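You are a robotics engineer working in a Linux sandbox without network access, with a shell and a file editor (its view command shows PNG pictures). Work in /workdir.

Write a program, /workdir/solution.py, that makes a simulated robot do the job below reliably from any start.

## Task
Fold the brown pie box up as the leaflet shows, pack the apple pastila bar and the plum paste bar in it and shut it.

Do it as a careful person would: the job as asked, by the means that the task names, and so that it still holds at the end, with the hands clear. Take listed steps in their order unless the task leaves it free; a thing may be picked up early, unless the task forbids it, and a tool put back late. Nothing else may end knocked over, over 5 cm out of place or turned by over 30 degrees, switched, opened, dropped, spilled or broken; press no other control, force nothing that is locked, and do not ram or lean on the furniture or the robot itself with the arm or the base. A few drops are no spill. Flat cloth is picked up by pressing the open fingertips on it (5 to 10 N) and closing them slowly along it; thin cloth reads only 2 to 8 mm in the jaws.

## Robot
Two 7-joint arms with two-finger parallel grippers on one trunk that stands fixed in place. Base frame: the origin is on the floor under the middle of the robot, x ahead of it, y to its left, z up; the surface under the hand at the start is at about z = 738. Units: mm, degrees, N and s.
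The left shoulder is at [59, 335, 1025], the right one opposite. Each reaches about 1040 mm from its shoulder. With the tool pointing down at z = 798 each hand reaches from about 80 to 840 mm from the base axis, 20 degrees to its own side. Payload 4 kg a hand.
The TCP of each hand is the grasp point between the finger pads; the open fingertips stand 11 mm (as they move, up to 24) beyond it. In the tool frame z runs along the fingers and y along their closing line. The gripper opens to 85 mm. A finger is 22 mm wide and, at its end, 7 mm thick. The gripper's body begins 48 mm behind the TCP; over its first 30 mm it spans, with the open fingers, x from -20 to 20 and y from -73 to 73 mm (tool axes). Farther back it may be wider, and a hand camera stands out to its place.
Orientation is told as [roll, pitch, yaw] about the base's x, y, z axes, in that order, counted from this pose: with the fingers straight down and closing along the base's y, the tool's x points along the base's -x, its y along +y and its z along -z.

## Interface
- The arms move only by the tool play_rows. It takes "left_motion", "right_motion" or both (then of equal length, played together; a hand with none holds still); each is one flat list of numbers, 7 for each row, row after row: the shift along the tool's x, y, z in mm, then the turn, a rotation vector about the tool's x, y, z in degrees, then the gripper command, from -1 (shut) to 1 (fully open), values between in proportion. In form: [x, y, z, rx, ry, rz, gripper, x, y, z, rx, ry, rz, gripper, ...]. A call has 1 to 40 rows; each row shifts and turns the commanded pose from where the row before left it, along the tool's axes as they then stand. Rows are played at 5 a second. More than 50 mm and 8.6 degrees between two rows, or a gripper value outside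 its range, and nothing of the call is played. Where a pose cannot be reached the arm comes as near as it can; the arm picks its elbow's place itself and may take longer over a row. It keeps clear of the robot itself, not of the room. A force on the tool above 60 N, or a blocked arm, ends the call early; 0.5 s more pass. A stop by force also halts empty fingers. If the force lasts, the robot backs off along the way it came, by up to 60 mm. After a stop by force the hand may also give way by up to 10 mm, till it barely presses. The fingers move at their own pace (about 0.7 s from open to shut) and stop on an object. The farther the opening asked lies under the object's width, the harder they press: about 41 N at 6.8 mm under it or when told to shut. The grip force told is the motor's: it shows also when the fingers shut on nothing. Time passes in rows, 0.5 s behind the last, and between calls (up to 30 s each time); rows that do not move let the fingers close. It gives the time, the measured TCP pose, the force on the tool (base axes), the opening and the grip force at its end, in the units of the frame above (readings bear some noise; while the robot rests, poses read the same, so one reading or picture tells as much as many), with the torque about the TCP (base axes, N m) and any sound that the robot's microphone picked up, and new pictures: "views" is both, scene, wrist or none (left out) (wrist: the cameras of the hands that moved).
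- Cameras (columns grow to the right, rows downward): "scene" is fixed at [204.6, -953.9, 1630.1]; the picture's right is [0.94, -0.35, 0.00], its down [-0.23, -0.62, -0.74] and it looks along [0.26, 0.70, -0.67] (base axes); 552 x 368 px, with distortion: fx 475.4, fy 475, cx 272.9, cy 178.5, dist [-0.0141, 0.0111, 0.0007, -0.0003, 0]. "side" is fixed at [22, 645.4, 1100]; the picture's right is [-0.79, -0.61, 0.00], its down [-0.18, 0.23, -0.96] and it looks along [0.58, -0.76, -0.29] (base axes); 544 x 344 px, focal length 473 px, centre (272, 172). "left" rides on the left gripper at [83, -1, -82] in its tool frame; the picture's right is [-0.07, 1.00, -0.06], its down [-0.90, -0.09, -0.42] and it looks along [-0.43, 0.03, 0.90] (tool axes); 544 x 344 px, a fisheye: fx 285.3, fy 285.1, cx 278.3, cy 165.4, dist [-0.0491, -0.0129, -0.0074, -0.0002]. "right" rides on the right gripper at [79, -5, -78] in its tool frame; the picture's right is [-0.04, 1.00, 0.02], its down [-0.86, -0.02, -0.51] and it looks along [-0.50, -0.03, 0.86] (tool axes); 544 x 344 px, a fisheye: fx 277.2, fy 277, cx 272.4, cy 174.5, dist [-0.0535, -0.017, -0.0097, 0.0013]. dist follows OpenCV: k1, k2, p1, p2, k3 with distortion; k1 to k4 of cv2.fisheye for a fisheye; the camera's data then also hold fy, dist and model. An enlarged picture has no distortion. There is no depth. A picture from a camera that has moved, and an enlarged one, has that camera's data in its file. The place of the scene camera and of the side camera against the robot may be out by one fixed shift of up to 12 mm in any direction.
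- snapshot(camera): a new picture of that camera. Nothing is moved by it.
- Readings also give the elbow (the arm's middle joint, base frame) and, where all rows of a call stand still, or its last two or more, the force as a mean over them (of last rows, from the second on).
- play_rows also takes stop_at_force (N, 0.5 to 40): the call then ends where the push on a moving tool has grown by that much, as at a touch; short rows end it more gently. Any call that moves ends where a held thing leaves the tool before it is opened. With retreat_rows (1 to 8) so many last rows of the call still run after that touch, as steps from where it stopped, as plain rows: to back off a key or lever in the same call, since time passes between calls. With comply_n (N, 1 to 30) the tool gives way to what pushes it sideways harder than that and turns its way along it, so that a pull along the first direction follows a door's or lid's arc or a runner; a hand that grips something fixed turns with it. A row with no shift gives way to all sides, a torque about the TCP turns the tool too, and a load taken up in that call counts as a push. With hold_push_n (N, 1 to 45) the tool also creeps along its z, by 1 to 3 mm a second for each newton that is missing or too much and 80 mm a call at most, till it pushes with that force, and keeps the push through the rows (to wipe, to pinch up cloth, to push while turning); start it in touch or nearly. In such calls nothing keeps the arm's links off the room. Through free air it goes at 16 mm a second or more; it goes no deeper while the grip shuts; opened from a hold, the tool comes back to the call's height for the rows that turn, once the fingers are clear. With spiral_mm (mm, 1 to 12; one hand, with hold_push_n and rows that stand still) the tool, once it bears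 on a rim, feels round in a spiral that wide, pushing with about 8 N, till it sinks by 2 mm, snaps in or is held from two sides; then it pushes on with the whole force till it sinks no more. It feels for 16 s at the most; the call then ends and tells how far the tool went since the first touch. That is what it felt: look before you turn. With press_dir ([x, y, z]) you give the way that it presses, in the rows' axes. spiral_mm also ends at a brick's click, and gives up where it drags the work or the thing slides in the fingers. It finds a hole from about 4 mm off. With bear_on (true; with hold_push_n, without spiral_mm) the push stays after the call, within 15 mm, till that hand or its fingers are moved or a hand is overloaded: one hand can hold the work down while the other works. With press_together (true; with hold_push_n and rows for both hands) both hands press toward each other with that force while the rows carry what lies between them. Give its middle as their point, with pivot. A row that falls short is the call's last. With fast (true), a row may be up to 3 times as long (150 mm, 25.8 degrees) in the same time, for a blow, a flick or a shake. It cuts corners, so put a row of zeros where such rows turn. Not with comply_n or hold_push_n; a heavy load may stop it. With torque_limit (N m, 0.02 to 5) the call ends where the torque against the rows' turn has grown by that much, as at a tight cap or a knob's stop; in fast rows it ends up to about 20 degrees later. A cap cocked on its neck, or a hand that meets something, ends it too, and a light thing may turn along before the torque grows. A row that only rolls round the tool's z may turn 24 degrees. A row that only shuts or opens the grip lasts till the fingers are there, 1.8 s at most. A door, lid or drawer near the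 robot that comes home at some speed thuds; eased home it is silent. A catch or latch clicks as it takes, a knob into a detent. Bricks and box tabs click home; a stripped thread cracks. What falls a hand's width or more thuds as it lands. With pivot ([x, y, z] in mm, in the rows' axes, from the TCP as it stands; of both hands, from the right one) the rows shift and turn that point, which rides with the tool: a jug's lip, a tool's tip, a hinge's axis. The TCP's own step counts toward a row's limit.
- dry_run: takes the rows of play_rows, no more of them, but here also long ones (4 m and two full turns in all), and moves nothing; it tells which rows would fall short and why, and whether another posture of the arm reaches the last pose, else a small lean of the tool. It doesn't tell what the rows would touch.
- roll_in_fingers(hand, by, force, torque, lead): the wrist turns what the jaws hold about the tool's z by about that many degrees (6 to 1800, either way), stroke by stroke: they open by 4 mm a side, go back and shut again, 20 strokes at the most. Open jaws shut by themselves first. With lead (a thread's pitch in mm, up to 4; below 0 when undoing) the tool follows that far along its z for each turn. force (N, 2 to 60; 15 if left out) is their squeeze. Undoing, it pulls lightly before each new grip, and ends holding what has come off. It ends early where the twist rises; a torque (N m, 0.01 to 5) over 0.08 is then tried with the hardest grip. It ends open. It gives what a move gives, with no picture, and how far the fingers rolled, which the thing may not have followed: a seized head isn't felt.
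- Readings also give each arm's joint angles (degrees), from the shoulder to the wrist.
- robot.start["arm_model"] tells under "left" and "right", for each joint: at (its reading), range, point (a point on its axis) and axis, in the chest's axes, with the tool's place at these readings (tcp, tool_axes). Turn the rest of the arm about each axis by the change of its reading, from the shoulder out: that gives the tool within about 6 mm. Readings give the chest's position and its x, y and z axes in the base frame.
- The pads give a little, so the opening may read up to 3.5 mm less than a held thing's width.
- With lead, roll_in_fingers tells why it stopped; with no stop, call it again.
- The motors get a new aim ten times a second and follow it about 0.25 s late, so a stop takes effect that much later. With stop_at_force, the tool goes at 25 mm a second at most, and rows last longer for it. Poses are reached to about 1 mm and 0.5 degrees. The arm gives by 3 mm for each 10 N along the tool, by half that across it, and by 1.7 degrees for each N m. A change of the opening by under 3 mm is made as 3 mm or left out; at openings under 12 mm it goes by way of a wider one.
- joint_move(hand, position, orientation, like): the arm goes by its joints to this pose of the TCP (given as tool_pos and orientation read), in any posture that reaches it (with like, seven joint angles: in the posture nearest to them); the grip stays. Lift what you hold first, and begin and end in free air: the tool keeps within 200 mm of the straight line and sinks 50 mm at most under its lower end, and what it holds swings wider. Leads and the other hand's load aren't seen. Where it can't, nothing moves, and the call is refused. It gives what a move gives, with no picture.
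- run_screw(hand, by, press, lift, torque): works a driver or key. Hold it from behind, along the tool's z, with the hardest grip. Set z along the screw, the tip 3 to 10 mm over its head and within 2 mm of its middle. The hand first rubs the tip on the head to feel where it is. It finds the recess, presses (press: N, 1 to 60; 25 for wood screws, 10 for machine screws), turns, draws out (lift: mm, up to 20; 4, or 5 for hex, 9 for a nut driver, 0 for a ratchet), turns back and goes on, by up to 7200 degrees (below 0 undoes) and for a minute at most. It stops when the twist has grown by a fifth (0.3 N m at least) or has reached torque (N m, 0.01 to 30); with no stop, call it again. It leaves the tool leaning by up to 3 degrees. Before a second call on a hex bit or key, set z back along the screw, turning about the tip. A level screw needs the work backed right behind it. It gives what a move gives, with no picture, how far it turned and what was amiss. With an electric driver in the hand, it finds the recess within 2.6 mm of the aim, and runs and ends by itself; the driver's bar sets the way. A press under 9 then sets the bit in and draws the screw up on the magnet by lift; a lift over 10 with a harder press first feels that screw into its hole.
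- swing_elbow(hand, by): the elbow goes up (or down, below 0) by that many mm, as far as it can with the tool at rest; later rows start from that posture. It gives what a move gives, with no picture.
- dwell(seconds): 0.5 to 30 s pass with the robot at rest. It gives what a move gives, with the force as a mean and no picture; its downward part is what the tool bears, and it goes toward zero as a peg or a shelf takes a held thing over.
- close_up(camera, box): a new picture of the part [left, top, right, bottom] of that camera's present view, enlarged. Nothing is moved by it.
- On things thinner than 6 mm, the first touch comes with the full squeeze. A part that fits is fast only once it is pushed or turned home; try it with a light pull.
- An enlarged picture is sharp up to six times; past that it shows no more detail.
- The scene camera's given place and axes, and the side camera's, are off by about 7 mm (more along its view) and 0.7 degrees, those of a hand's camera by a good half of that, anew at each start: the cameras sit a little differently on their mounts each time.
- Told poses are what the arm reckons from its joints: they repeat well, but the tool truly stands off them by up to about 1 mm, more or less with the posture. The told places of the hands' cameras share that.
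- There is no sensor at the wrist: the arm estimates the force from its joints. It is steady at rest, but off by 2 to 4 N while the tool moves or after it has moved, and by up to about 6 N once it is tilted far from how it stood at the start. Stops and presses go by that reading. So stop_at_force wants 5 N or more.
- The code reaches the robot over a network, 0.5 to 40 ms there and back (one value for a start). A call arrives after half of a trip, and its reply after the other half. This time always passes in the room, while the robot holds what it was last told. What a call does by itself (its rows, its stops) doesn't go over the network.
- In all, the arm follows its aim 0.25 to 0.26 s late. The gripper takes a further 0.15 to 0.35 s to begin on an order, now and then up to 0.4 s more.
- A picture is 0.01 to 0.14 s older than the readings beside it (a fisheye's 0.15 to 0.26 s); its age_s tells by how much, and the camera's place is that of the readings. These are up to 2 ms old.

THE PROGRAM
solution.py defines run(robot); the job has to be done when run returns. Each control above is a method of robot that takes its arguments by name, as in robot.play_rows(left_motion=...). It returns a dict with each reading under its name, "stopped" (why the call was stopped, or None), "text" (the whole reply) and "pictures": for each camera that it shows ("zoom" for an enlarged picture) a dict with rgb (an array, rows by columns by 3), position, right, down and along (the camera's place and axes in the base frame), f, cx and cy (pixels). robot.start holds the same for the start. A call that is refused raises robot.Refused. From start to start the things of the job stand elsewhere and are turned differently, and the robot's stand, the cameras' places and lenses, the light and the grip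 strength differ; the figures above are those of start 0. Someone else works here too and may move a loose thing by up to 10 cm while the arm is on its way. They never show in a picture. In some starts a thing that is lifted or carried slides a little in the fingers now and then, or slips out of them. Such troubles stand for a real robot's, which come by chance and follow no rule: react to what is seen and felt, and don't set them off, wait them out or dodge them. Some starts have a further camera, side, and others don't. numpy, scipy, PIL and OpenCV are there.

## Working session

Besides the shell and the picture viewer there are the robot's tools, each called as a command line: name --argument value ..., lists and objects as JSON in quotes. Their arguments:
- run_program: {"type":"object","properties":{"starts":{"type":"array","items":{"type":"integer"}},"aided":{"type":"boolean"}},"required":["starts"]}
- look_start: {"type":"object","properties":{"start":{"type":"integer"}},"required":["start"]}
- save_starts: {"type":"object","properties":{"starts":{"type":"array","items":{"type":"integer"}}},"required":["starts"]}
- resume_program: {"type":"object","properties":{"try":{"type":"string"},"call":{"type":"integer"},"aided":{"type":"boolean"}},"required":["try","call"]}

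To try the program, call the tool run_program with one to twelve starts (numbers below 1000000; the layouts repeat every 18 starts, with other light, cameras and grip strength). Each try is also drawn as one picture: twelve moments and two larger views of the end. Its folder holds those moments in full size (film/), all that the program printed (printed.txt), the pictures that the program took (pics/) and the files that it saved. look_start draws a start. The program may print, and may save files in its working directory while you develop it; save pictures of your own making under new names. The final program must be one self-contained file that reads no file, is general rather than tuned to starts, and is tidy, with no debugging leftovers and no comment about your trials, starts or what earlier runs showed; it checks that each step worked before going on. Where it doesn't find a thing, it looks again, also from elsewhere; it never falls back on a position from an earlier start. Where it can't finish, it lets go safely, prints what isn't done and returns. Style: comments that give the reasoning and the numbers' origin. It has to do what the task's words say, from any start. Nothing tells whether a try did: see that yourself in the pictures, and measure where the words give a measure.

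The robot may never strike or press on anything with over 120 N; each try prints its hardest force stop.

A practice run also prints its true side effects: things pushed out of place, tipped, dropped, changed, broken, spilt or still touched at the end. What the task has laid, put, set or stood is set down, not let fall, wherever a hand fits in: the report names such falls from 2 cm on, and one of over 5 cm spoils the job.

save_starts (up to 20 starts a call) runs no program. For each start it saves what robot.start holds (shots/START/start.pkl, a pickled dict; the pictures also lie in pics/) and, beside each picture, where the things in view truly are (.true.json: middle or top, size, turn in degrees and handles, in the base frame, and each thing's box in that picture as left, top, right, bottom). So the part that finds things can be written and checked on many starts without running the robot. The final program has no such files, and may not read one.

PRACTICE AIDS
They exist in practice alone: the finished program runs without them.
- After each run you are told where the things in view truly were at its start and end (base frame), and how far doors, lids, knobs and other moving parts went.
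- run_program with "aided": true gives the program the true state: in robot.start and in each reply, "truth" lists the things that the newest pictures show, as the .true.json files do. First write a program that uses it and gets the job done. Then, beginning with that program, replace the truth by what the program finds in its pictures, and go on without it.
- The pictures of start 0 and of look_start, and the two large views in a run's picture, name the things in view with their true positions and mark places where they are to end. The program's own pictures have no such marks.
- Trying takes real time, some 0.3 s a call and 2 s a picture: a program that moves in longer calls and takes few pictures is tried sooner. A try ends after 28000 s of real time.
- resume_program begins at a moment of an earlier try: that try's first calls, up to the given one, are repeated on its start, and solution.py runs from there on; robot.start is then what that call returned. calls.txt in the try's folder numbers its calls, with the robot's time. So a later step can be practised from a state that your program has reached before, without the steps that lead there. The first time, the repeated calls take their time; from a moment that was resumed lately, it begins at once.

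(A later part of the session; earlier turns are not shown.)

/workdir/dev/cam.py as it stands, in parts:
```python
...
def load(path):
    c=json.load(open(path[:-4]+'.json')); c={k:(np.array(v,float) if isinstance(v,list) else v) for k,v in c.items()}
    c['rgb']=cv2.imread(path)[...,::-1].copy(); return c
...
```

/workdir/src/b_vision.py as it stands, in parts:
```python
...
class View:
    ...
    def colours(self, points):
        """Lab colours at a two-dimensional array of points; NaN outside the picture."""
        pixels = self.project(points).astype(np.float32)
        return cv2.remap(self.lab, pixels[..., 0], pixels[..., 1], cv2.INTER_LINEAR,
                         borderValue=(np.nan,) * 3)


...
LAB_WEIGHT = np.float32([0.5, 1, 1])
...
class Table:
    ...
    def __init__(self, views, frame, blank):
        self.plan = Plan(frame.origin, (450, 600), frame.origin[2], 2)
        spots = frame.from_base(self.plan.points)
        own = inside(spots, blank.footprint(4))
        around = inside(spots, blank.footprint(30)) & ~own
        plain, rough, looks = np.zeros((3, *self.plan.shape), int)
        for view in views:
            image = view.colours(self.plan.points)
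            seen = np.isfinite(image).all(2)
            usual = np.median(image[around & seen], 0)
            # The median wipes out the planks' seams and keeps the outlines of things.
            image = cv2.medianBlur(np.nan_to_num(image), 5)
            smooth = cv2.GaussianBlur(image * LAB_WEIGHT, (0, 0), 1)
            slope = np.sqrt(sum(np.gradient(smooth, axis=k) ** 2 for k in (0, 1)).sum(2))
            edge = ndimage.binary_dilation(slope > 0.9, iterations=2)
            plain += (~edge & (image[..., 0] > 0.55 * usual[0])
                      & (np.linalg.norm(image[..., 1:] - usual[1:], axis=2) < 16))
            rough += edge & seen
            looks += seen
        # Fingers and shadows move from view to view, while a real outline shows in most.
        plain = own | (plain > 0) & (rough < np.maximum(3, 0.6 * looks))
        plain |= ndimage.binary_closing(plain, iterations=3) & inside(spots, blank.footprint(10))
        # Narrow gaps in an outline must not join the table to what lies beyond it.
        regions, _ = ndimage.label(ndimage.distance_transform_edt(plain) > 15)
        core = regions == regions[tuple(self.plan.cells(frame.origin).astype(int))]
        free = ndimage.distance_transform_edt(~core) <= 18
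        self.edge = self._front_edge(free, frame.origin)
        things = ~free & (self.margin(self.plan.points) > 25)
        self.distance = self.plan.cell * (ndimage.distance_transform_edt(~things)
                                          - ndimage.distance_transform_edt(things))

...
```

```bash
cd /workdir && cat dev/sD.py && echo ------------------------- && cat dev/sF.py
```

```text
H=58; LID=154; FL=51
u=lambda a:V(0,-cosd(a),sind(a))
def wing(b,s,al,la,a,w,out=0):
    t=al+la; Q=rot(u(t),s*a); h=V(s*(b.W/2-5.5),-b.L/2,1.5)+u(al)*H+u(t)*(LID-42+out)
    return tip(h+Q@V(s*29,0,0),Q@RX(90-t)@lean(180),w)
def flap(b,al,la,f,w,out=0,be=0):
    t=al+la; h=V(0,-b.L/2,1.5)+u(al)*H+u(t)*LID+u(t+f)*(FL-27+out)
    return tip(h,RX(90-t-f)@lean(180,-be,0),w)
def ls(a,b,n): return np.linspace(a,b,n+1)[1:]
def lidphase(b):
    W,L=b.W,b.L; RF=lean(180,-12,0); G=tip((0,L/2-3.5,24),RF,0)
    unhold(b,'right',100)
    b.go('left',(G[0]+V(0,80,0),RF,0),step=10); b.rep('shift',['left']); b.frame()
    def tilt(way,t):
        c=V(0,L/2+1.5,0); Q=RX(-t); return (c+Q@(way[0]-c),Q@way[1],way[2])
    T=28
    b.go('right',tip((-100,-220,160),lean(135,0,-30),85),tip((-110,-380,260),lean(180,0,-62),85))
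    b.play(left=[tilt(G,t) for t in np.linspace(0,T,10)]); b.rep('tilt',['left'])
    b.go('right',tilt(wing(b,-1,-3,0,0,85,110),T),tilt(wing(b,-1,-3,0,0,85),T),step=25); b.play(right=[tilt(wing(b,-1,-3,0,0,0),T)]*3); b.rep('fork')
    ts=np.linspace(T,0,12)
    b.play(left=[tilt(G,t) for t in ts],right=[tilt(wing(b,-1,T-t,0,0,0),t) for t in ts])
    b.play(right=[wing(b,-1,al,0,0,0) for al in ls(T,88,12)]); b.rep('back')
    A=32
    b.play(left=[tilt(G,t) for t in ts[::-1]],right=[tilt(wing(b,-1,al,0,0,0),t) for t,al in zip(ts[::-1],np.linspace(88,A,12))])
    def crease(s,al):
        P=lambda a,w,out=0: tilt(wing(b,s,al,0,a,w,out),T)
        b.play(right=[P(0,0)]*3+[P(a,0) for a in ls(0,102,14)]+[P(102,0)]*15); b.rep('wing')
        b.play(right=[P(a,0) for a in ls(102,56,7)]+[P(56,40)]*3)
        b.go('right',P(56,40,110),step=25); b.rep('off',[])
    crease(-1,A); al=b.ang('bw')
    b.go('right',tilt(wing(b,1,al,0,0,85,110),T),tilt(wing(b,1,al,0,0,85),T),step=25); crease(1,al); al=b.ang('bw')
    b.go('right',tilt(flap(b,al,0,0,85,45),T),tilt(flap(b,al,0,0,85),T),step=25); b.play(right=[tilt(flap(b,al,0,0,0),T)]*3); b.rep('pinch')
    q=ls((T,al,0),(0,1,100),20)
    b.play(left=[tilt(G,t) for t,_,_ in q],right=[tilt(flap(b,a,0,f,0),t) for t,a,f in q]+[flap(b,1,0,100,0)]*10); b.rep('flap')
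    R=lean(180)
    def farc(a,r=36): return tip(V(0,-L/2-H-LID,1.5)+u(a)*r+u(a-90)*1.5,R,30,(0,15,0))
    b.play(right=[flap(b,1,0,100,30)]*2); b.go('right',*[farc(a) for a in (100,115,130,145,160,176)],step=6); b.play(right=[farc(176)]*28); b.rep('over')
    b.go('right',*[farc(a) for a in (150,125,100,85)],farc(88,75),step=8); b.rep('off',[])
    R=lean(90)
    for s in (1,-1):
        def at(x,n): return tip(V(s*(W/2-5.5+x),-L/2-H-72,1.5+n),R,0,(0,7*s,0))
        def arc(a,r=37): return at(r*cosd(a)+1.5*sind(a),r*sind(a)-1.5*cosd(a))
        b.go('right',at(48,90),at(48,18),step=25)
        b.go('right',at(25,24),at(6,33),*[arc(a) for a in (100,115,130,145,160,176)],step=6); b.play(right=[arc(176)]*5); b.rep('over')
        b.go('right',arc(135),arc(115),arc(90),at(20,50),at(20,90),step=10); b.rep('off',[])
    b.go('right',(lid(b,30,0,70,-25,-90)[0]+V(0,0,60),lean(180,0,-40),0),tilt(lid(b,-2,0,70,-15,-90,T),T))
    b.play(left=[tilt(G,t) for t in np.linspace(0,T,10)]); b.rep('tilt',['left'])
    b.go('right',tilt(lid(b,-2,0,70,-15,0,T),T),tilt(lid(b,0,0,70,T=T),T),step=20)
    b.play(left=[tilt(G,t) for t in ts],right=[tilt(lid(b,(T-t)*1.2,(T-t)*.3,70,T=t),t) for t in ts]); b.rep('down')
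    b.play(right=[lid(b,al,la,s) for al,la,s in ls((T*1.2,T*.3,70),(90,22,74),16)]+[lid(b,90,22,74)]*22); b.rep('up')
    b.play(right=[lid(b,al,la,74) for al,la in ls((90,22),(24,4),16)]); b.rep('rest')
def lid(b,al,la,s,n=-1.5,y=0,T=0):
    t=al+la; R=RX(max(104-t,35+T))@lean(270)
    return tip(V(0,-b.L/2+y,1.5)+u(al)*H+u(t)*s+u(t+90)*n,R,0,(11 if t+T<145 else -11,0,0))
def bar(b,name,Y,regrip):
    b.snap('scene'); t=b.T[name]; c=b.B.T@(V(*t['centre'])-b.O); yaw=(t['yaw']-b.T['brown pie box']['yaw']+90)%180+90; R=lean(yaw); w=t['size'][1]
    b.go('left',tip((*c[:2],130),R,w+16),tip(c-V(0,0,6),R,w+16),step=25); g=tip(c-V(0,0,6),R,w); b.play(left=[(g[0],R,w-2)]*4); b.rep('grip',['left']); print(b.last['left_grip_force'])
    R2=lean(180); P=lambda y,z,o=w-2: (tip((0,y,z),R2,w)[0],R2,o); y0=0 if regrip else Y
    b.go('left',(g[0]+V(0,0,80),R),P(y0,100),P(y0,14),step=20); b.go('left',P(y0,7),step=3); b.play(left=[P(y0,7,w+5)]*3); b.rep('set',['left'])
    if regrip:
        b.go('left',P(y0,17,w+5),step=5); b.play(left=[P(y0,17)]*4); b.go('left',P(y0,19),P(Y,19),P(Y,17),step=5); b.play(left=[P(Y,17,w+5)]*3); b.rep('shift',['left'])
    b.go('left',P(Y,100,w+5),step=15); b.snap('scene'); print(b.B.T@(V(*b.T[name]['centre'])-b.O))
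def close(b):
    W,L=b.W,b.L; RT=lean(90,0,55)
    b.go('left',tip((0,L/2+40,100),RT,80),tip((0,L/2+14,35),RT,80,(11,0,0)),tip((0,L/2+3,35),RT,80,(11,0,0))); b.rep('stop',['left'])
    for al,la,s,y in ((45,10,70,0),(65,15,71,0),(90,25,73,1),(90,45,76,2),(90,60,80,2),(90,70,84,2),(90,80,88,2),(90,90,92,2)):
        b.go('right',lid(b,al,la,s,y=y),step=5); b.rep(f'{al},{la}',['right'])
        if np.linalg.norm(b.force('right'))>12: b.zoom('scene',(0,0,50),300); return
    b.go('right',lid(b,90,90,96,3),lid(b,90,90,96,3),step=2); b.rep('press'); call(b,'dwell',seconds=6); b.zoom('scene',(0,0,50),300)
    b.go('right',lid(b,90,90,95,-6),lid(b,90,90,95,-150),step=10); b.rep('off'); call(b,'dwell',seconds=3); b.snap('scene'); b.rep('end',[]); b.zoom('scene',(0,0,50),300)
def run(robot):
    b=Bot(robot); b.frame(); W,L=b.W,b.L
    lidphase(b)
    p,R=b.pose('left'); b.play(left=[(p,R,30)]*2); b.go('left',(p+V(0,0,90),R)); b.rep('free',[]); b.frame()
    bar(b,'apple pastila bar',L/2-50,True); bar(b,'plum paste bar',-L/2+42,False); b.frame()
    close(b)
-------------------------
H=58; LID=154; FL=51
u=lambda a:V(0,-cosd(a),sind(a))
def wing(b,s,al,la,a,w,out=0):
    t=al+la; Q=rot(u(t),s*a); h=V(s*(b.W/2-5.5),-b.L/2,1.5)+u(al)*H+u(t)*(LID-42+out)
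    return tip(h+Q@V(s*29,0,0),Q@RX(90-t)@lean(180),w)
def flap(b,al,la,f,w,out=0,be=0):
    t=al+la; h=V(0,-b.L/2,1.5)+u(al)*H+u(t)*LID+u(t+f)*(FL-27+out)
    return tip(h,RX(90-t-f)@lean(180,-be,0),w)
def ls(a,b,n): return np.linspace(a,b,n+1)[1:]
def lidphase(b):
    W,L=b.W,b.L; RF=lean(180,-12,0); G=tip((0,L/2-3.5,24),RF,0)
    unhold(b,'right',100)
    b.go('left',(G[0]+V(0,80,0),RF,0),step=10); b.rep('shift',['left']); b.frame()
    def tilt(way,t):
        c=V(0,L/2+1.5,0); Q=RX(-t); return (c+Q@(way[0]-c),Q@way[1],way[2])
    T=28
    b.go('right',tip((-100,-220,160),lean(135,0,-30),85),tip((-110,-380,260),lean(180,0,-62),85))
    b.play(left=[tilt(G,t) for t in np.linspace(0,T,10)]); b.rep('tilt',['left'])
    b.go('right',tilt(wing(b,-1,-3,0,0,85,110),T),tilt(wing(b,-1,-3,0,0,85),T),step=25); b.play(right=[tilt(wing(b,-1,-3,0,0,0),T)]*3); b.rep('fork')
    ts=np.linspace(T,0,12)
    b.play(left=[tilt(G,t) for t in ts],right=[tilt(wing(b,-1,T-t,0,0,0),t) for t in ts])
    b.play(right=[wing(b,-1,al,0,0,0) for al in ls(T,88,12)]); b.rep('back')
    A=32
    b.play(left=[tilt(G,t) for t in ts[::-1]],right=[tilt(wing(b,-1,al,0,0,0),t) for t,al in zip(ts[::-1],np.linspace(88,A,12))])
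    def crease(s,al):
        P=lambda a,w,out=0: tilt(wing(b,s,al,0,a,w,out),T)
        b.play(right=[P(0,0)]*3+[P(a,0) for a in ls(0,102,14)]+[P(102,0)]*15); b.rep('wing')
        b.play(right=[P(a,0) for a in ls(102,56,7)]+[P(56,40)]*3)
        b.go('right',P(56,40,110),step=25); b.rep('off',[])
    crease(-1,A); al=b.ang('bw')
    b.go('right',tilt(wing(b,1,al,0,0,85,110),T),tilt(wing(b,1,al,0,0,85),T),step=25); crease(1,al); al=b.ang('bw')
    b.go('right',tilt(flap(b,al,0,0,85,45),T),tilt(flap(b,al,0,0,85),T),step=25); b.play(right=[tilt(flap(b,al,0,0,0),T)]*3); b.rep('pinch')
    q=ls((T,al,0),(0,1,100),20)
    b.play(left=[tilt(G,t) for t,_,_ in q],right=[tilt(flap(b,a,0,f,0),t) for t,a,f in q]+[flap(b,1,0,100,0)]*10); b.rep('flap')
    R=lean(180)
    def farc(a,r=36): return tip(V(0,-L/2-H-LID,1.5)+u(a)*r+u(a-90)*1.5,R,30,(0,15,0))
    b.play(right=[flap(b,1,0,100,30)]*2); b.go('right',*[farc(a) for a in (100,115,130,145,160,176)],step=6); b.play(right=[farc(176)]*28); b.rep('over')
    b.go('right',*[farc(a) for a in (150,125,100,85)],farc(88,75),step=8); b.rep('off',[])
    R=lean(90)
    for s in (1,-1):
        def at(x,n): return tip(V(s*(W/2-5.5+x),-L/2-H-72,1.5+n),R,0,(0,7*s,0))
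        def arc(a,r=37): return at(r*cosd(a)+1.5*sind(a),r*sind(a)-1.5*cosd(a))
        b.go('right',at(48,90),at(48,18),step=25)
        b.go('right',at(25,24),at(6,33),*[arc(a) for a in (100,115,130,145,160,176)],step=6); b.play(right=[arc(176)]*5); b.rep('over')
        b.go('right',arc(135),arc(115),arc(90),at(20,50),at(20,90),step=10); b.rep('off',[])
    b.go('right',(lid(b,30,0,70,-25,-90)[0]+V(0,0,60),lean(180,0,-40),0),tilt(lid(b,-2,0,70,-15,-90,T),T))
    b.play(left=[tilt(G,t) for t in np.linspace(0,T,10)]); b.rep('tilt',['left'])
    b.go('right',tilt(lid(b,-2,0,70,-15,0,T),T),tilt(lid(b,0,0,70,T=T),T),step=20)
    b.play(left=[tilt(G,t) for t in ts],right=[tilt(lid(b,(T-t)*1.2,(T-t)*.3,70,T=t),t) for t in ts]); b.rep('down')
    b.play(right=[lid(b,al,la,s) for al,la,s in ls((T*1.2,T*.3,70),(90,22,74),16)]+[lid(b,90,22,74)]*22); b.rep('up')
    b.play(right=[lid(b,al,la,74) for al,la in ls((90,22),(24,4),16)]); b.rep('rest')
def lid(b,al,la,s,n=-1.5,y=0,T=0):
    t=al+la; R=RX(max(104-t,35+T))@lean(270)
    return tip(V(0,-b.L/2+y,1.5)+u(al)*H+u(t)*s+u(t+90)*n,R,0,(11 if t+T<145 else -11,0,0))
def bar(b,name,Y,regrip):
    for k in range(3):
        b.snap('scene'); t=b.T[name]; c=b.B.T@(V(*t['centre'])-b.O); yaw=(t['yaw']-b.T['brown pie box']['yaw']+90)%180+90; R=lean(yaw); w=t['size'][1]
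        b.go('left',tip((*c[:2],130),R,w+16),tip(c-V(0,0,6),R,w+16),step=25); g=tip(c-V(0,0,6),R,w); b.play(left=[(g[0],R,w-2)]*4,views='wrist'); b.rep('grip',['left']); print(b.last['left_grip_force'],c)
        b.go('left',(g[0]+V(0,0,10),R),step=3,views='wrist'); b.rep('lift',['left']); print(b.last['left_grip_force'],b.T[name]['centre'])
        b.go('left',(g[0]+V(0,0,80),R),step=15)
        if b.last['left_grip_force']>5: break
    R2=lean(180); P=lambda y,z,o=w-2: (tip((0,y,z),R2,w)[0],R2,o); y0=0 if regrip else Y
    b.go('left',P(y0,100),P(y0,14),step=20); b.go('left',P(y0,7),step=3); b.play(left=[P(y0,7,w+5)]*3); b.rep('set',['left'])
    if regrip:
        b.go('left',P(y0,17,w+5),step=5); b.play(left=[P(y0,17)]*4); b.go('left',P(y0,19),P(Y,19),P(Y,17),step=5); b.play(left=[P(Y,17,w+5)]*3); b.rep('shift',['left'])
    b.go('left',P(Y,100,w+5),step=15); b.snap('scene'); print(b.B.T@(V(*b.T[name]['centre'])-b.O))
def close(b):
    W,L=b.W,b.L; RT=lean(90,0,55)
    b.go('left',tip((0,L/2+40,100),RT,60),tip((0,L/2+14,35),RT,60,(11,0,0)),tip((0,L/2+3,35),RT,60,(11,0,0))); b.rep('stop',['left'])
    l1=np.degrees(np.arccos((FL+20)/LID)); l2=np.degrees(np.arccos((FL-16)/LID))
    for al,la,s,y in ((45,10,70,0),(65,15,71,0),(90,25,73,1),(90,45,76,2),(90,l1,80,2)):
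        b.go('right',lid(b,al,la,s,y=y),step=5)
    b.rep('half',['right'])
    RS=lean(90,-12,8)
    def end(la,f): return V(0,-L/2+2,1.5+H)+u(90+la)*LID+u(90+la+f)*FL+u(la+f)*1.5
    def horn(p): return tip(p,RS,24,(11,0,0))
    b.go('left',tip((0,L/2+60,50),RT,24),horn(end(l1,40)+V(0,20,-18)),step=20)
    for f in (40,60,80,102):
        b.go('left',*[horn(end(l1,g)+V(0,-2.5,-18)) for g in (f-10,f)],step=4); b.rep(f'tuck{f}')
    b.zoom('scene',(0,0,50),300)
    las=ls(l1,l2,10); z=tipof(b,'left',(11,0,0))[2]
    b.play(left=[horn(V(0,min(end(la,102)[1],L/2-11),z)) for la in las],right=[lid(b,90,la,80+(la-l1)*.4,y=2) for la in las]); b.rep('in'); b.zoom('scene',(0,0,50),300)
    b.go('left',horn(V(0,L/2+5,z+5)),horn(V(0,L/2+60,z+30)),step=8); b.rep('out',['right'])
    b.go('right',lid(b,90,82,89,y=2),lid(b,90,90,92,y=2),lid(b,90,90,96,3),lid(b,90,90,96,3),step=3); b.rep('press'); call(b,'dwell',seconds=5); b.zoom('scene',(0,0,50),300)
    b.go('right',lid(b,90,90,95,-6),lid(b,90,90,95,-150),step=10); b.rep('off'); call(b,'dwell',seconds=20); b.snap('scene'); b.rep('end',[]); print(b.ang('lid'),b.ang('flap')); b.zoom('scene',(0,0,50),300)
def run(robot):
    b=Bot(robot); W,L=b.W,b.L; RF=lean(180,-12,0); G=tip((0,L/2-3.5,24),RF,0); T=28
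    def tilt(way,t):
        c=V(0,L/2+1.5,0); Q=RX(-t); return (c+Q@(way[0]-c),Q@way[1],way[2])
    ts=np.linspace(T,0,12)
    b.play(right=[flap(b,1,0,f,0) for f in ls(100,55,7)]+[flap(b,1,0,55,24)]*2); b.go('right',flap(b,1,0,55,24,70),step=20); b.rep('flap',[])
    R=lean(90)
    for s in (1,-1):
        def at(x,n): return tip(V(s*(W/2-5.5+x),-L/2-H-72,1.5+n),R,0,(0,7*s,0))
        def arc(a,r=37): return at(r*cosd(a)+1.5*sind(a),r*sind(a)-1.5*cosd(a))
        b.go('right',at(48,90),at(48,18),step=25)
        b.go('right',at(25,24),at(6,33),*[arc(a) for a in (100,115,130,145,160,176)],at(-39,-1),at(-39,-1),step=6); b.rep('over')
        b.go('right',arc(135),arc(115),arc(90),at(20,50),at(20,90),step=10); b.rep('off',[])
    b.go('right',tip((-60,-L/2-H-LID-90,110),lean(180,0,-40),0),tip((0,-L/2-H-LID-70,85),lean(270,0,-70),0))
    b.play(left=[tilt(G,t) for t in np.linspace(0,T,10)]); b.rep('tilt',['left'])
    b.go('right',tilt(lid(b,-2,0,70,-15,0,T),T),tilt(lid(b,0,0,70,T=T),T),step=20)
    b.play(left=[tilt(G,t) for t in ts],right=[tilt(lid(b,(T-t)*1.2,(T-t)*.3,70,T=t),t) for t in ts]); b.rep('down')
    p,R=b.pose('left'); b.play(left=[(p,R,30)]*2); b.go('left',(p+V(0,0,90),R)); b.rep('free',[]); b.frame()
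    bar(b,'plum paste bar',L/2-50,True); bar(b,'apple pastila bar',-L/2+42,False); b.frame()
    close(b)
```

```bash
cd /workdir; cat dev/build.py; cat dev/t_survey.py; cat tmp/t2.py; cat tmp/core.py; cat tmp/sv.py
```

```text
import sys,glob
s=''.join(open(f).read() for f in sorted(glob.glob('/workdir/src/*.py')))
for t in sys.argv[1:]: s+='\n'+(open(t).read() if t.endswith('.py') else t+'\n')
open('/workdir/solution.py','w').write(s)
import pickle
def run(robot):
    a=Arms(robot); T={t['name']:t for t in robot.start['truth']}; D={'views':[]}
    def view(h,cam,axes,tag):
        w=a.within_reach(h,(vec(*cam)-axes@vec(80,0,-80),axes,85))
        a.move(h,w,views='wrist'); p=dict(a.reply['pictures'][h]); p['tool']=a._read(h); p['hand']=h; p['tag']=tag; D['views'].append(p)
        T.update({t['name']:t for t in a.reply['truth']})
    a.unwind('left',(vec(430,380,1030),tool(180),85)); a.unwind('right',(vec(440,-300,1100),tool(180),85))
    view('right',(550,-250,1230),tool(180,-18),'wide')
    b=T['brown pie box']; a.frame=Frame(*b['centre'][:2],b['foot_top_z'][0],b['yaw']%360-180); y=a.frame.yaw
    view('right',(0,-60,390),tool(180,-17),'r180')
    view('right',(0,-50,330),about_z(-y)@tool(270,0,-15),'r270')
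    view('right',(0,0,330),about_z(-y)@tool(100,0,15),'r90')
    a.move('right',tip((0,0,40),tool(180),0)); zr=a.feel('right',60)
    a.move('right',tip((0,0,100),tool(180),0),(a.frame.from_base((430,-480,1030)),about_z(-y)@tool(180),85))
    view('left',(0,120,330),about_z(-y)@tool(260),'l270')
    view('left',(0,60,300),tool(180,-20),'l180')
    for n in ('apple pastila bar','plum paste bar'):
        if n in T:
            c=a.frame.from_base(T[n]['centre'])
            if n[0]=='a': view('left',(*c[:2],300),about_z(-y)@tool(180,-20),'board')
            else:
                R=tool((T[n]['yaw']-70)%180+70-y); view('left',c+vec(0,0,110)+R@vec(80,0,-80),R,'hover')
    D['truth']=T; D['z']=zr+a.frame.origin[2]-3; print(round(zr,1))
    pickle.dump(D,open('survey.pkl','wb'))
from core import *
fits=pickle.load(open('fits.pkl','rb')); ims=[]
for k,D in S.items():
    o,y,s,M=fits[k]; f=Frame(*o,y); Vs=[View(p,p['hand'],M[p['hand']]) for p in D['views']]; B=Blank(*s); t=time.time()
    T=Table(Vs[:6],f,B); im=(cv2.cvtColor(np.nan_to_num(np.nanmedian([v.colours(T.plan.points) for v in Vs[:6]],0)),cv2.COLOR_Lab2RGB)*255).astype(np.uint8)
    im[abs(T.distance)<3]=(255,0,0); im[abs(T.margin(T.plan.points))<2]=(255,0,255)
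    e=B.side+B.height
    spots=rim_spots(B.footprint(0),12,-25)+[(e+15,-22,28,0),(-e-15,-22,28,8),(0,B.front_end+15,28,8)]
    wr=[('right',e,B.front+40,400),('right',-e-15,-22,333),('left',-110,B.front,400),('left',-90,170,300)]
    g=T.best_place(f,spots,wr,(540,-210,-12))
    box=[(B.side+3,B.back_end,B.front+3),B.footprint(0)[2]]
    g2=T.best_place(g,rim_spots(box,30,0)+[(0,B.front+50,45,0)],[('right',0,-B.front-B.height-B.lid-280,400),('left',-110,-30,400)],(540,-130,-14))
    for fr,c,bx in((g,(0,0,255),B.footprint(0)),(g2,(0,160,0),box)):
        for h,lo,hi in bx: cv2.polylines(im,[T.plan.cells(fr.to_base([(h,lo,0),(h,hi,0),(-h,hi,0),(-h,lo,0)]))[:,::-1].astype(np.int32)],True,c,2)
    print(k,f.origin,round(f.yaw),g.origin,g.yaw,g2.origin,g2.yaw,round(time.time()-t))
    ims.append(cv2.resize(im[::-1,::-1],None,fx=.7,fy=.7,interpolation=cv2.INTER_AREA)[40:-40])
sheet(ims,3)
import glob,sys,time
for f in sorted(glob.glob('/workdir/src/*.py')): exec(compile(open(f).read(),f,'exec'))
from sv import *
np.set_printoptions(precision=1,suppress=True,linewidth=170)
def true_frame(T,z):
    b=T['brown pie box']; g=lambda n,f='centre':np.array(T['brown pie box '+n][f])
    d=g('inner wall')-g('lid flap'); yaw=np.degrees(np.arctan2(d[1],d[0]))-90
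    c=np.mean([g(n) for n in('left side','right side','left back ear','right back ear','left front ear','right front ear')]+[b['centre']],0)
    F=Frame(*c[:2],z,yaw); W,L=b['size'][:2]; c=lambda n,f='centre':F.from_base(g(n,f))
    return F,vec(W,L,(c('wall top','pivot')[1]-c('lid','pivot')[1]-L)/2)
import pickle,glob,numpy as np,cv2
S={int(f.split('start')[1].split('/')[0]):pickle.load(open(f,'rb')) for f in sorted(glob.glob('/workdir/runs/04[56]*/survey.pkl'))}
def sheet(ims,cols,name='m'):
    ims=list(ims)
    while len(ims)%cols: ims.append(ims[0]*0)
    cv2.imwrite(f'/workdir/tmp/{name}.png',np.vstack([np.hstack(ims[i:i+cols]) for i in range(0,len(ims),cols)])[...,::-1])
```

```bash
cd /workdir && sed -n '/^def run/,$p' dev/sE.py; echo ------; sed -n '/^def run/,$p' dev/sG.py; ls runs | tail -20; ls runs/042*; python3 - <<'E'
import pickle,glob,json
import numpy as np
for k in range(18):
    T={}
    for f in glob.glob(f'/workdir/shots/{k}/pics/*.true.json'):
        d=json.load(open(f))
        for t in (d if isinstance(d,list) else d.get('things',d.get('truth'))): T[t['name']]=t
    b=T['brown pie box']
    print(k,b['centre'],b['yaw'],b['size'],[(n[:5],[round(x) for x in T[n]['centre']],round(T[n].get('yaw',0))) for n in T if not n.startswith('brown')])
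E
```

```text
def run(robot):
    b=Bot(robot); W,L=b.W,b.L; RF=lean(180,-12,0); G=tip((0,L/2-3.5,24),RF,0); T=28
    def tilt(way,t):
        c=V(0,L/2+1.5,0); Q=RX(-t); return (c+Q@(way[0]-c),Q@way[1],way[2])
    ts=np.linspace(T,0,12)
    b.go('right',tip((-60,-L/2-H-LID-90,110),lean(180,0,-40),0),tip((0,-L/2-H-LID-70,85),lean(270,0,-70),0))
    b.play(left=[tilt(G,t) for t in np.linspace(0,T,10)]); b.rep('tilt',['left'])
    b.go('right',tilt(lid(b,-2,0,70,-15,0,T),T),tilt(lid(b,0,0,70,T=T),T),step=20); b.rep('under'); b.snap('scene')
    b.play(left=[tilt(G,t) for t in ts],right=[tilt(lid(b,(T-t)*1.2,(T-t)*.3,70,T=t),t) for t in ts]); b.rep('down')
    b.play(right=[lid(b,al,la,s) for al,la,s in ls((T*1.2,T*.3,70),(90,22,74),16)]+[lid(b,90,22,74)]*22); b.rep('up')
    b.play(right=[lid(b,al,la,74) for al,la in ls((90,22),(24,4),16)]); b.rep('rest')
    p,R=b.pose('left'); b.play(left=[(p,R,30)]*2); b.go('left',(p+V(0,0,90),R)); b.rep('free',[]); b.frame()
    bar(b,'apple pastila bar',L/2-50,True); bar(b,'plum paste bar',-L/2+42,False); b.frame()
    close(b)
------
def run(robot):
    b=Bot(robot); b.frame()
    name='plum paste bar'
    t=b.T[name]; c=b.B.T@(V(*t['centre'])-b.O); yaw=(t['yaw']-b.T['brown pie box']['yaw']+90)%180+90; R=lean(yaw); w=t['size'][1]
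    posture(b,'left',tip((*c[:2],130),R,60))
    for name,seqs in (('plum paste bar',[(47,43.5),(47,43),(47,42.5),(47,42),(55,43),(55,42.5),(47,41.5),(47,41),(47,40),(47,43),(60,42),(47,43),(47,38),(47,43)]),('apple pastila bar',[(47,43.5),(47,43),(47,42.5),(47,42)])):
        t=b.T[name]; c=b.B.T@(V(*t['centre'])-b.O); yaw=(t['yaw']-b.T['brown pie box']['yaw']+90)%180+90; R=lean(yaw); w=t['size'][1]
        g=tip(c-V(0,0,6),R,w)[0]
        b.go('left',(g+V(0,0,50),R,60),(g,R,60),step=25)
        for seq in seqs:
            o=''
            for x in seq:
                t0=b.last['clock']; b.play(left=[(g,R,x)]*4); o+=f" {x}: {b.last['left_gripper_width']}/{b.last['left_grip_force']} {b.last['clock']-t0:.1f}s"
            b.play(left=[(g+V(0,0,z),R) for z in (2,4,6,6,6,6,6)]); o+=f" up {b.last['left_gripper_width']}/{b.last['left_grip_force']}"
            b.play(left=[(g+V(0,0,z),R) for z in (4,2,0,0)])
            print(name[:5],w,o)
        b.go('left',(g,R,60),(g,R,60),(g,R,60),(g+V(0,0,50),R,60))
034_start16
035_start16
036_start16
037_start16
038_start16
039_start16
040_start16
041_start16
042_start16
044_start16
044_start34
045_start0
045_start4
045_start5
046_start10
046_start11
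046_start13
046_start6
046_start7
046_start8
calls.txt
film
film.png
pics
printed.txt
readings.txt
solution.py
state.pkl
0 [591.0, -141.0, 740.0] 132.0 [143.0, 155.0, 3.0] [('apple', [536, 229, 757], 19), ('plum ', [516, 316, 757], 11)]
1 [605.0, -244.0, 743.0] 147.0 [141.0, 164.0, 3.0] [('apple', [727, 136, 762], -122), ('plum ', [769, 91, 762], -124)]
2 [652.0, -208.0, 747.0] 160.0 [155.0, 141.0, 3.0] [('apple', [515, 112, 765], -18), ('plum ', [530, 178, 765], -5), ('sweet', [515, 156, 751], -107)]
3 [613.0, -145.0, 749.0] 173.0 [155.0, 149.0, 3.0] [('apple', [686, 161, 768], 30), ('plum ', [645, 226, 768], 55), ('sweet', [679, 206, 754], 131)]
4 [680.0, -194.0, 732.0] 179.0 [141.0, 150.0, 3.0] [('apple', [569, 233, 750], -116), ('plum ', [617, 182, 750], 73), ('sweet', [593, 212, 737], -35)]
5 [588.0, 8.0, 742.0] -131.0 [168.0, 143.0, 3.0] [('apple', [655, 350, 760], -167), ('plum ', [593, 422, 760], 43), ('sweet', [626, 372, 747], -47)]
6 [443.0, -267.0, 739.0] 167.0 [153.0, 167.0, 3.0] [('apple', [410, 18, 756], -79), ('plum ', [493, 55, 756], -77), ('pie b', [701, -343, 870], -105), ('sweet', [450, 27, 743], 3)]
7 [484.0, -354.0, 737.0] 171.0 [165.0, 155.0, 3.0] [('apple', [504, 49, 755], 75), ('plum ', [583, 68, 755], 74)]
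8 [518.0, -302.0, 733.0] 167.0 [159.0, 146.0, 3.0] [('apple', [575, 62, 751], 170), ('plum ', [577, -4, 751], -4), ('pie b', [803, -320, 864], -80)]
9 [623.0, -236.0, 747.0] 172.0 [163.0, 144.0, 3.0] [('apple', [591, 150, 764], 125), ('plum ', [558, 79, 764], -57)]
10 [566.0, -242.0, 739.0] -169.0 [164.0, 154.0, 3.0] [('apple', [437, 100, 756], 84), ('plum ', [523, 112, 756], 97), ('sweet', [486, 105, 743], 173)]
11 [439.0, -225.0, 738.0] 171.0 [155.0, 142.0, 3.0] [('apple', [596, 134, 755], -102), ('plum ', [671, 180, 755], 88)]
12 [581.0, -277.0, 746.0] -179.0 [157.0, 168.0, 3.0] [('apple', [510, 108, 764], -141), ('plum ', [471, 164, 764], 43), ('sweet', [510, 133, 751], 135)]
13 [580.0, -178.0, 732.0] 175.0 [159.0, 164.0, 3.0] [('apple', [453, 117, 750], -24), ('plum ', [504, 201, 750], -17), ('sweet', [475, 161, 736], -116)]
14 [465.0, -145.0, 733.0] -177.0 [157.0, 146.0, 3.0] [('apple', [591, 164, 751], 170), ('plum ', [569, 105, 751], 171), ('sweet', [576, 145, 737], 81)]
15 [539.0, -218.0, 738.0] 171.0 [145.0, 149.0, 3.0] [('apple', [565, 52, 756], -23), ('plum ', [605, 100, 756], -28), ('sweet', [578, 77, 742], -121), ('pie b', [753, -323, 869], -103)]
16 [550.0, -223.0, 742.0] 166.0 [148.0, 167.0, 3.0] [('apple', [498, 128, 761], 167), ('plum ', [519, 204, 761], 170), ('sweet', [517, 166, 747], 75)]
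17 [511.0, -104.0, 745.0] 155.0 [163.0, 154.0, 3.0] [('apple', [585, 302, 763], 95), ('plum ', [529, 240, 763], 95), ('sweet', [556, 271, 750], -162)]
```

View /workdir/tmp/top0.png

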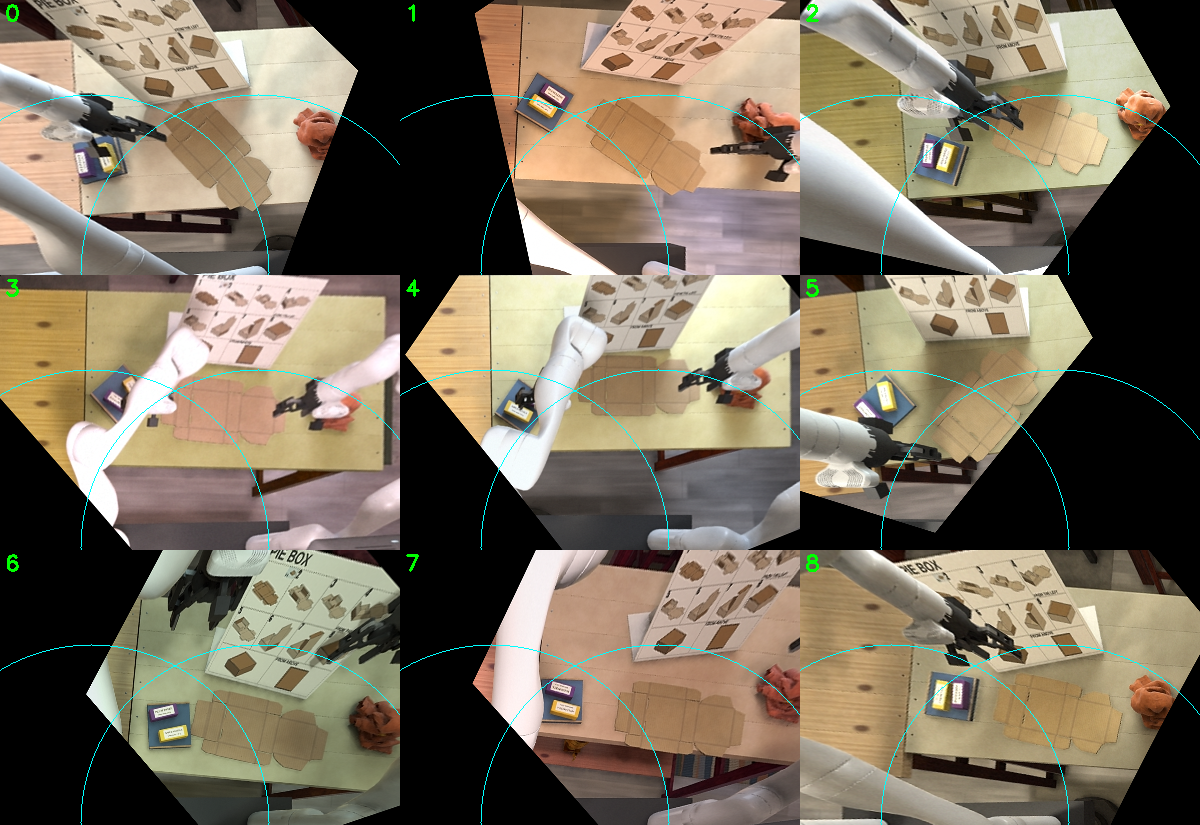

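View /workdir/tmp/top1.png

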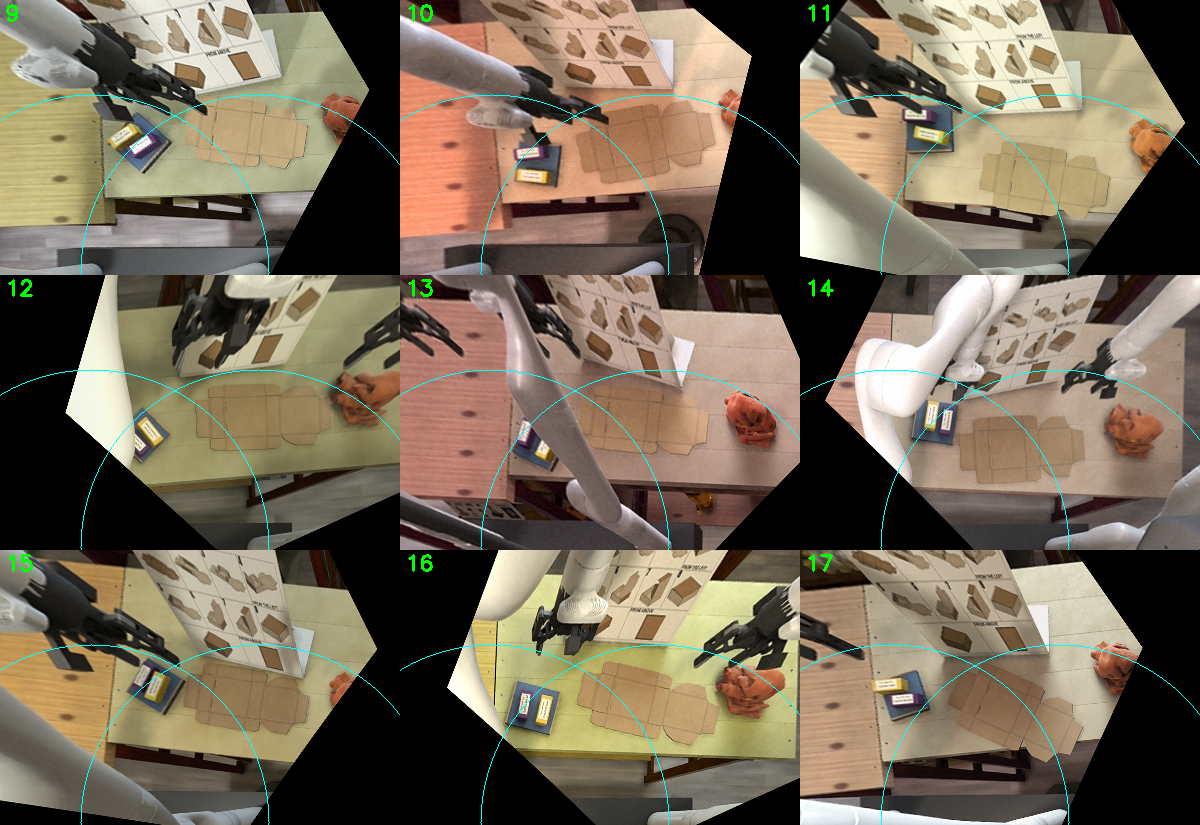

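```bash
cd /workdir && python3 - <<'E'
import re
s=open('src/b_vision.py').read()
old=s[s.index("        plain, rough, looks = np.zeros"):s.index("        plain |= ndimage.binary_closing")]
new='''        # Fingers and shadows move from view to view, so a spot has to look plain in one only.
        plain = own.copy()
        for view in views:
            image = view.colours(self.plan.points)
            usual = np.nanmedian(image[around], 0)
            # The median wipes out the planks' seams and keeps the outlines of things.
            image = cv2.medianBlur(np.nan_to_num(image), 5)
            smooth = cv2.GaussianBlur(image * LAB_WEIGHT, (0, 0), 1)
            slope = np.sqrt(sum(np.gradient(smooth, axis=k) ** 2 for k in (0, 1)).sum(2))
            plain |= (ndimage.binary_erosion(slope < 0.9, iterations=2)
                      & (image[..., 0] > 0.55 * usual[0])
                      & (np.linalg.norm(image[..., 1:] - usual[1:], axis=2) < 14))
'''
s=s.replace(old,new)
s=s.replace('''        # Narrow gaps in an outline must not join the table to what lies beyond it.
        regions, _ = ndimage.label(ndimage.distance_transform_edt(plain) > 15)
''','''        specks, _ = ndimage.label(~plain)
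        plain |= np.bincount(specks.ravel())[specks] < 150  # knots and screws, under 6 cm2
        # Narrow gaps in an outline must not join the table to what lies beyond it.
        regions, _ = ndimage.label(ndimage.distance_transform_edt(plain) > 15)
''')
open('src/b_vision.py','w').write(s)
E
cd tmp && python3 t2.py
```

```text
0 [ 591.9 -139.6  738.1] -47 [ 531.9 -204.6  738.1] -12.0 [ 541.9 -129.6  738.1] -14.0 4
4 [ 681.7 -193.4  729.3] -1 [ 581.7 -218.4  729.3] -10.0 [ 576.7 -128.4  729.3] -8.0 3
5 [588.7   9.4 740.4] 49 [ 598.7 -135.6  740.4] 20.0 [618.7 -95.6 740.4] -4.0 3
10 [ 565.8 -241.1  737.2] 11 [ 550.8 -211.1  737.2] -12.0 [ 570.8 -136.1  737.2] -12.0 4
11 [ 438.8 -224.9  735.8] -9 [ 518.8 -209.9  735.8] -10.0 [ 538.8 -129.9  735.8] -14.0 3
13 [ 580.6 -177.8  729.9] -5 [ 540.6 -207.8  729.9] -12.0 [ 540.6 -127.8  729.9] -14.0 4
6 [ 442.8 -266.9  736.5] -13 [ 442.8 -276.9  736.5] -26.0 [ 497.8 -226.9  736.5] -24.0 4
7 [ 484.3 -352.8  735.5] -8 [ 544.3 -267.8  735.5] -14.0 [ 549.3 -212.8  735.5] -14.0 3
8 [ 517.5 -302.4  730.6] -13 [ 502.5 -262.4  730.6] -12.0 [ 522.5 -207.4  730.6] -14.0 3/workdir/tmp/t2.py:5: RuntimeWarning: All-NaN slice encountered
  T=Table(Vs[:6],f,B); im=(cv2.cvtColor(np.nan_to_num(np.nanmedian([v.colours(T.plan.points) for v in Vs[:6]],0)),cv2.COLOR_Lab2RGB)*255).astype(np.uint8)
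```

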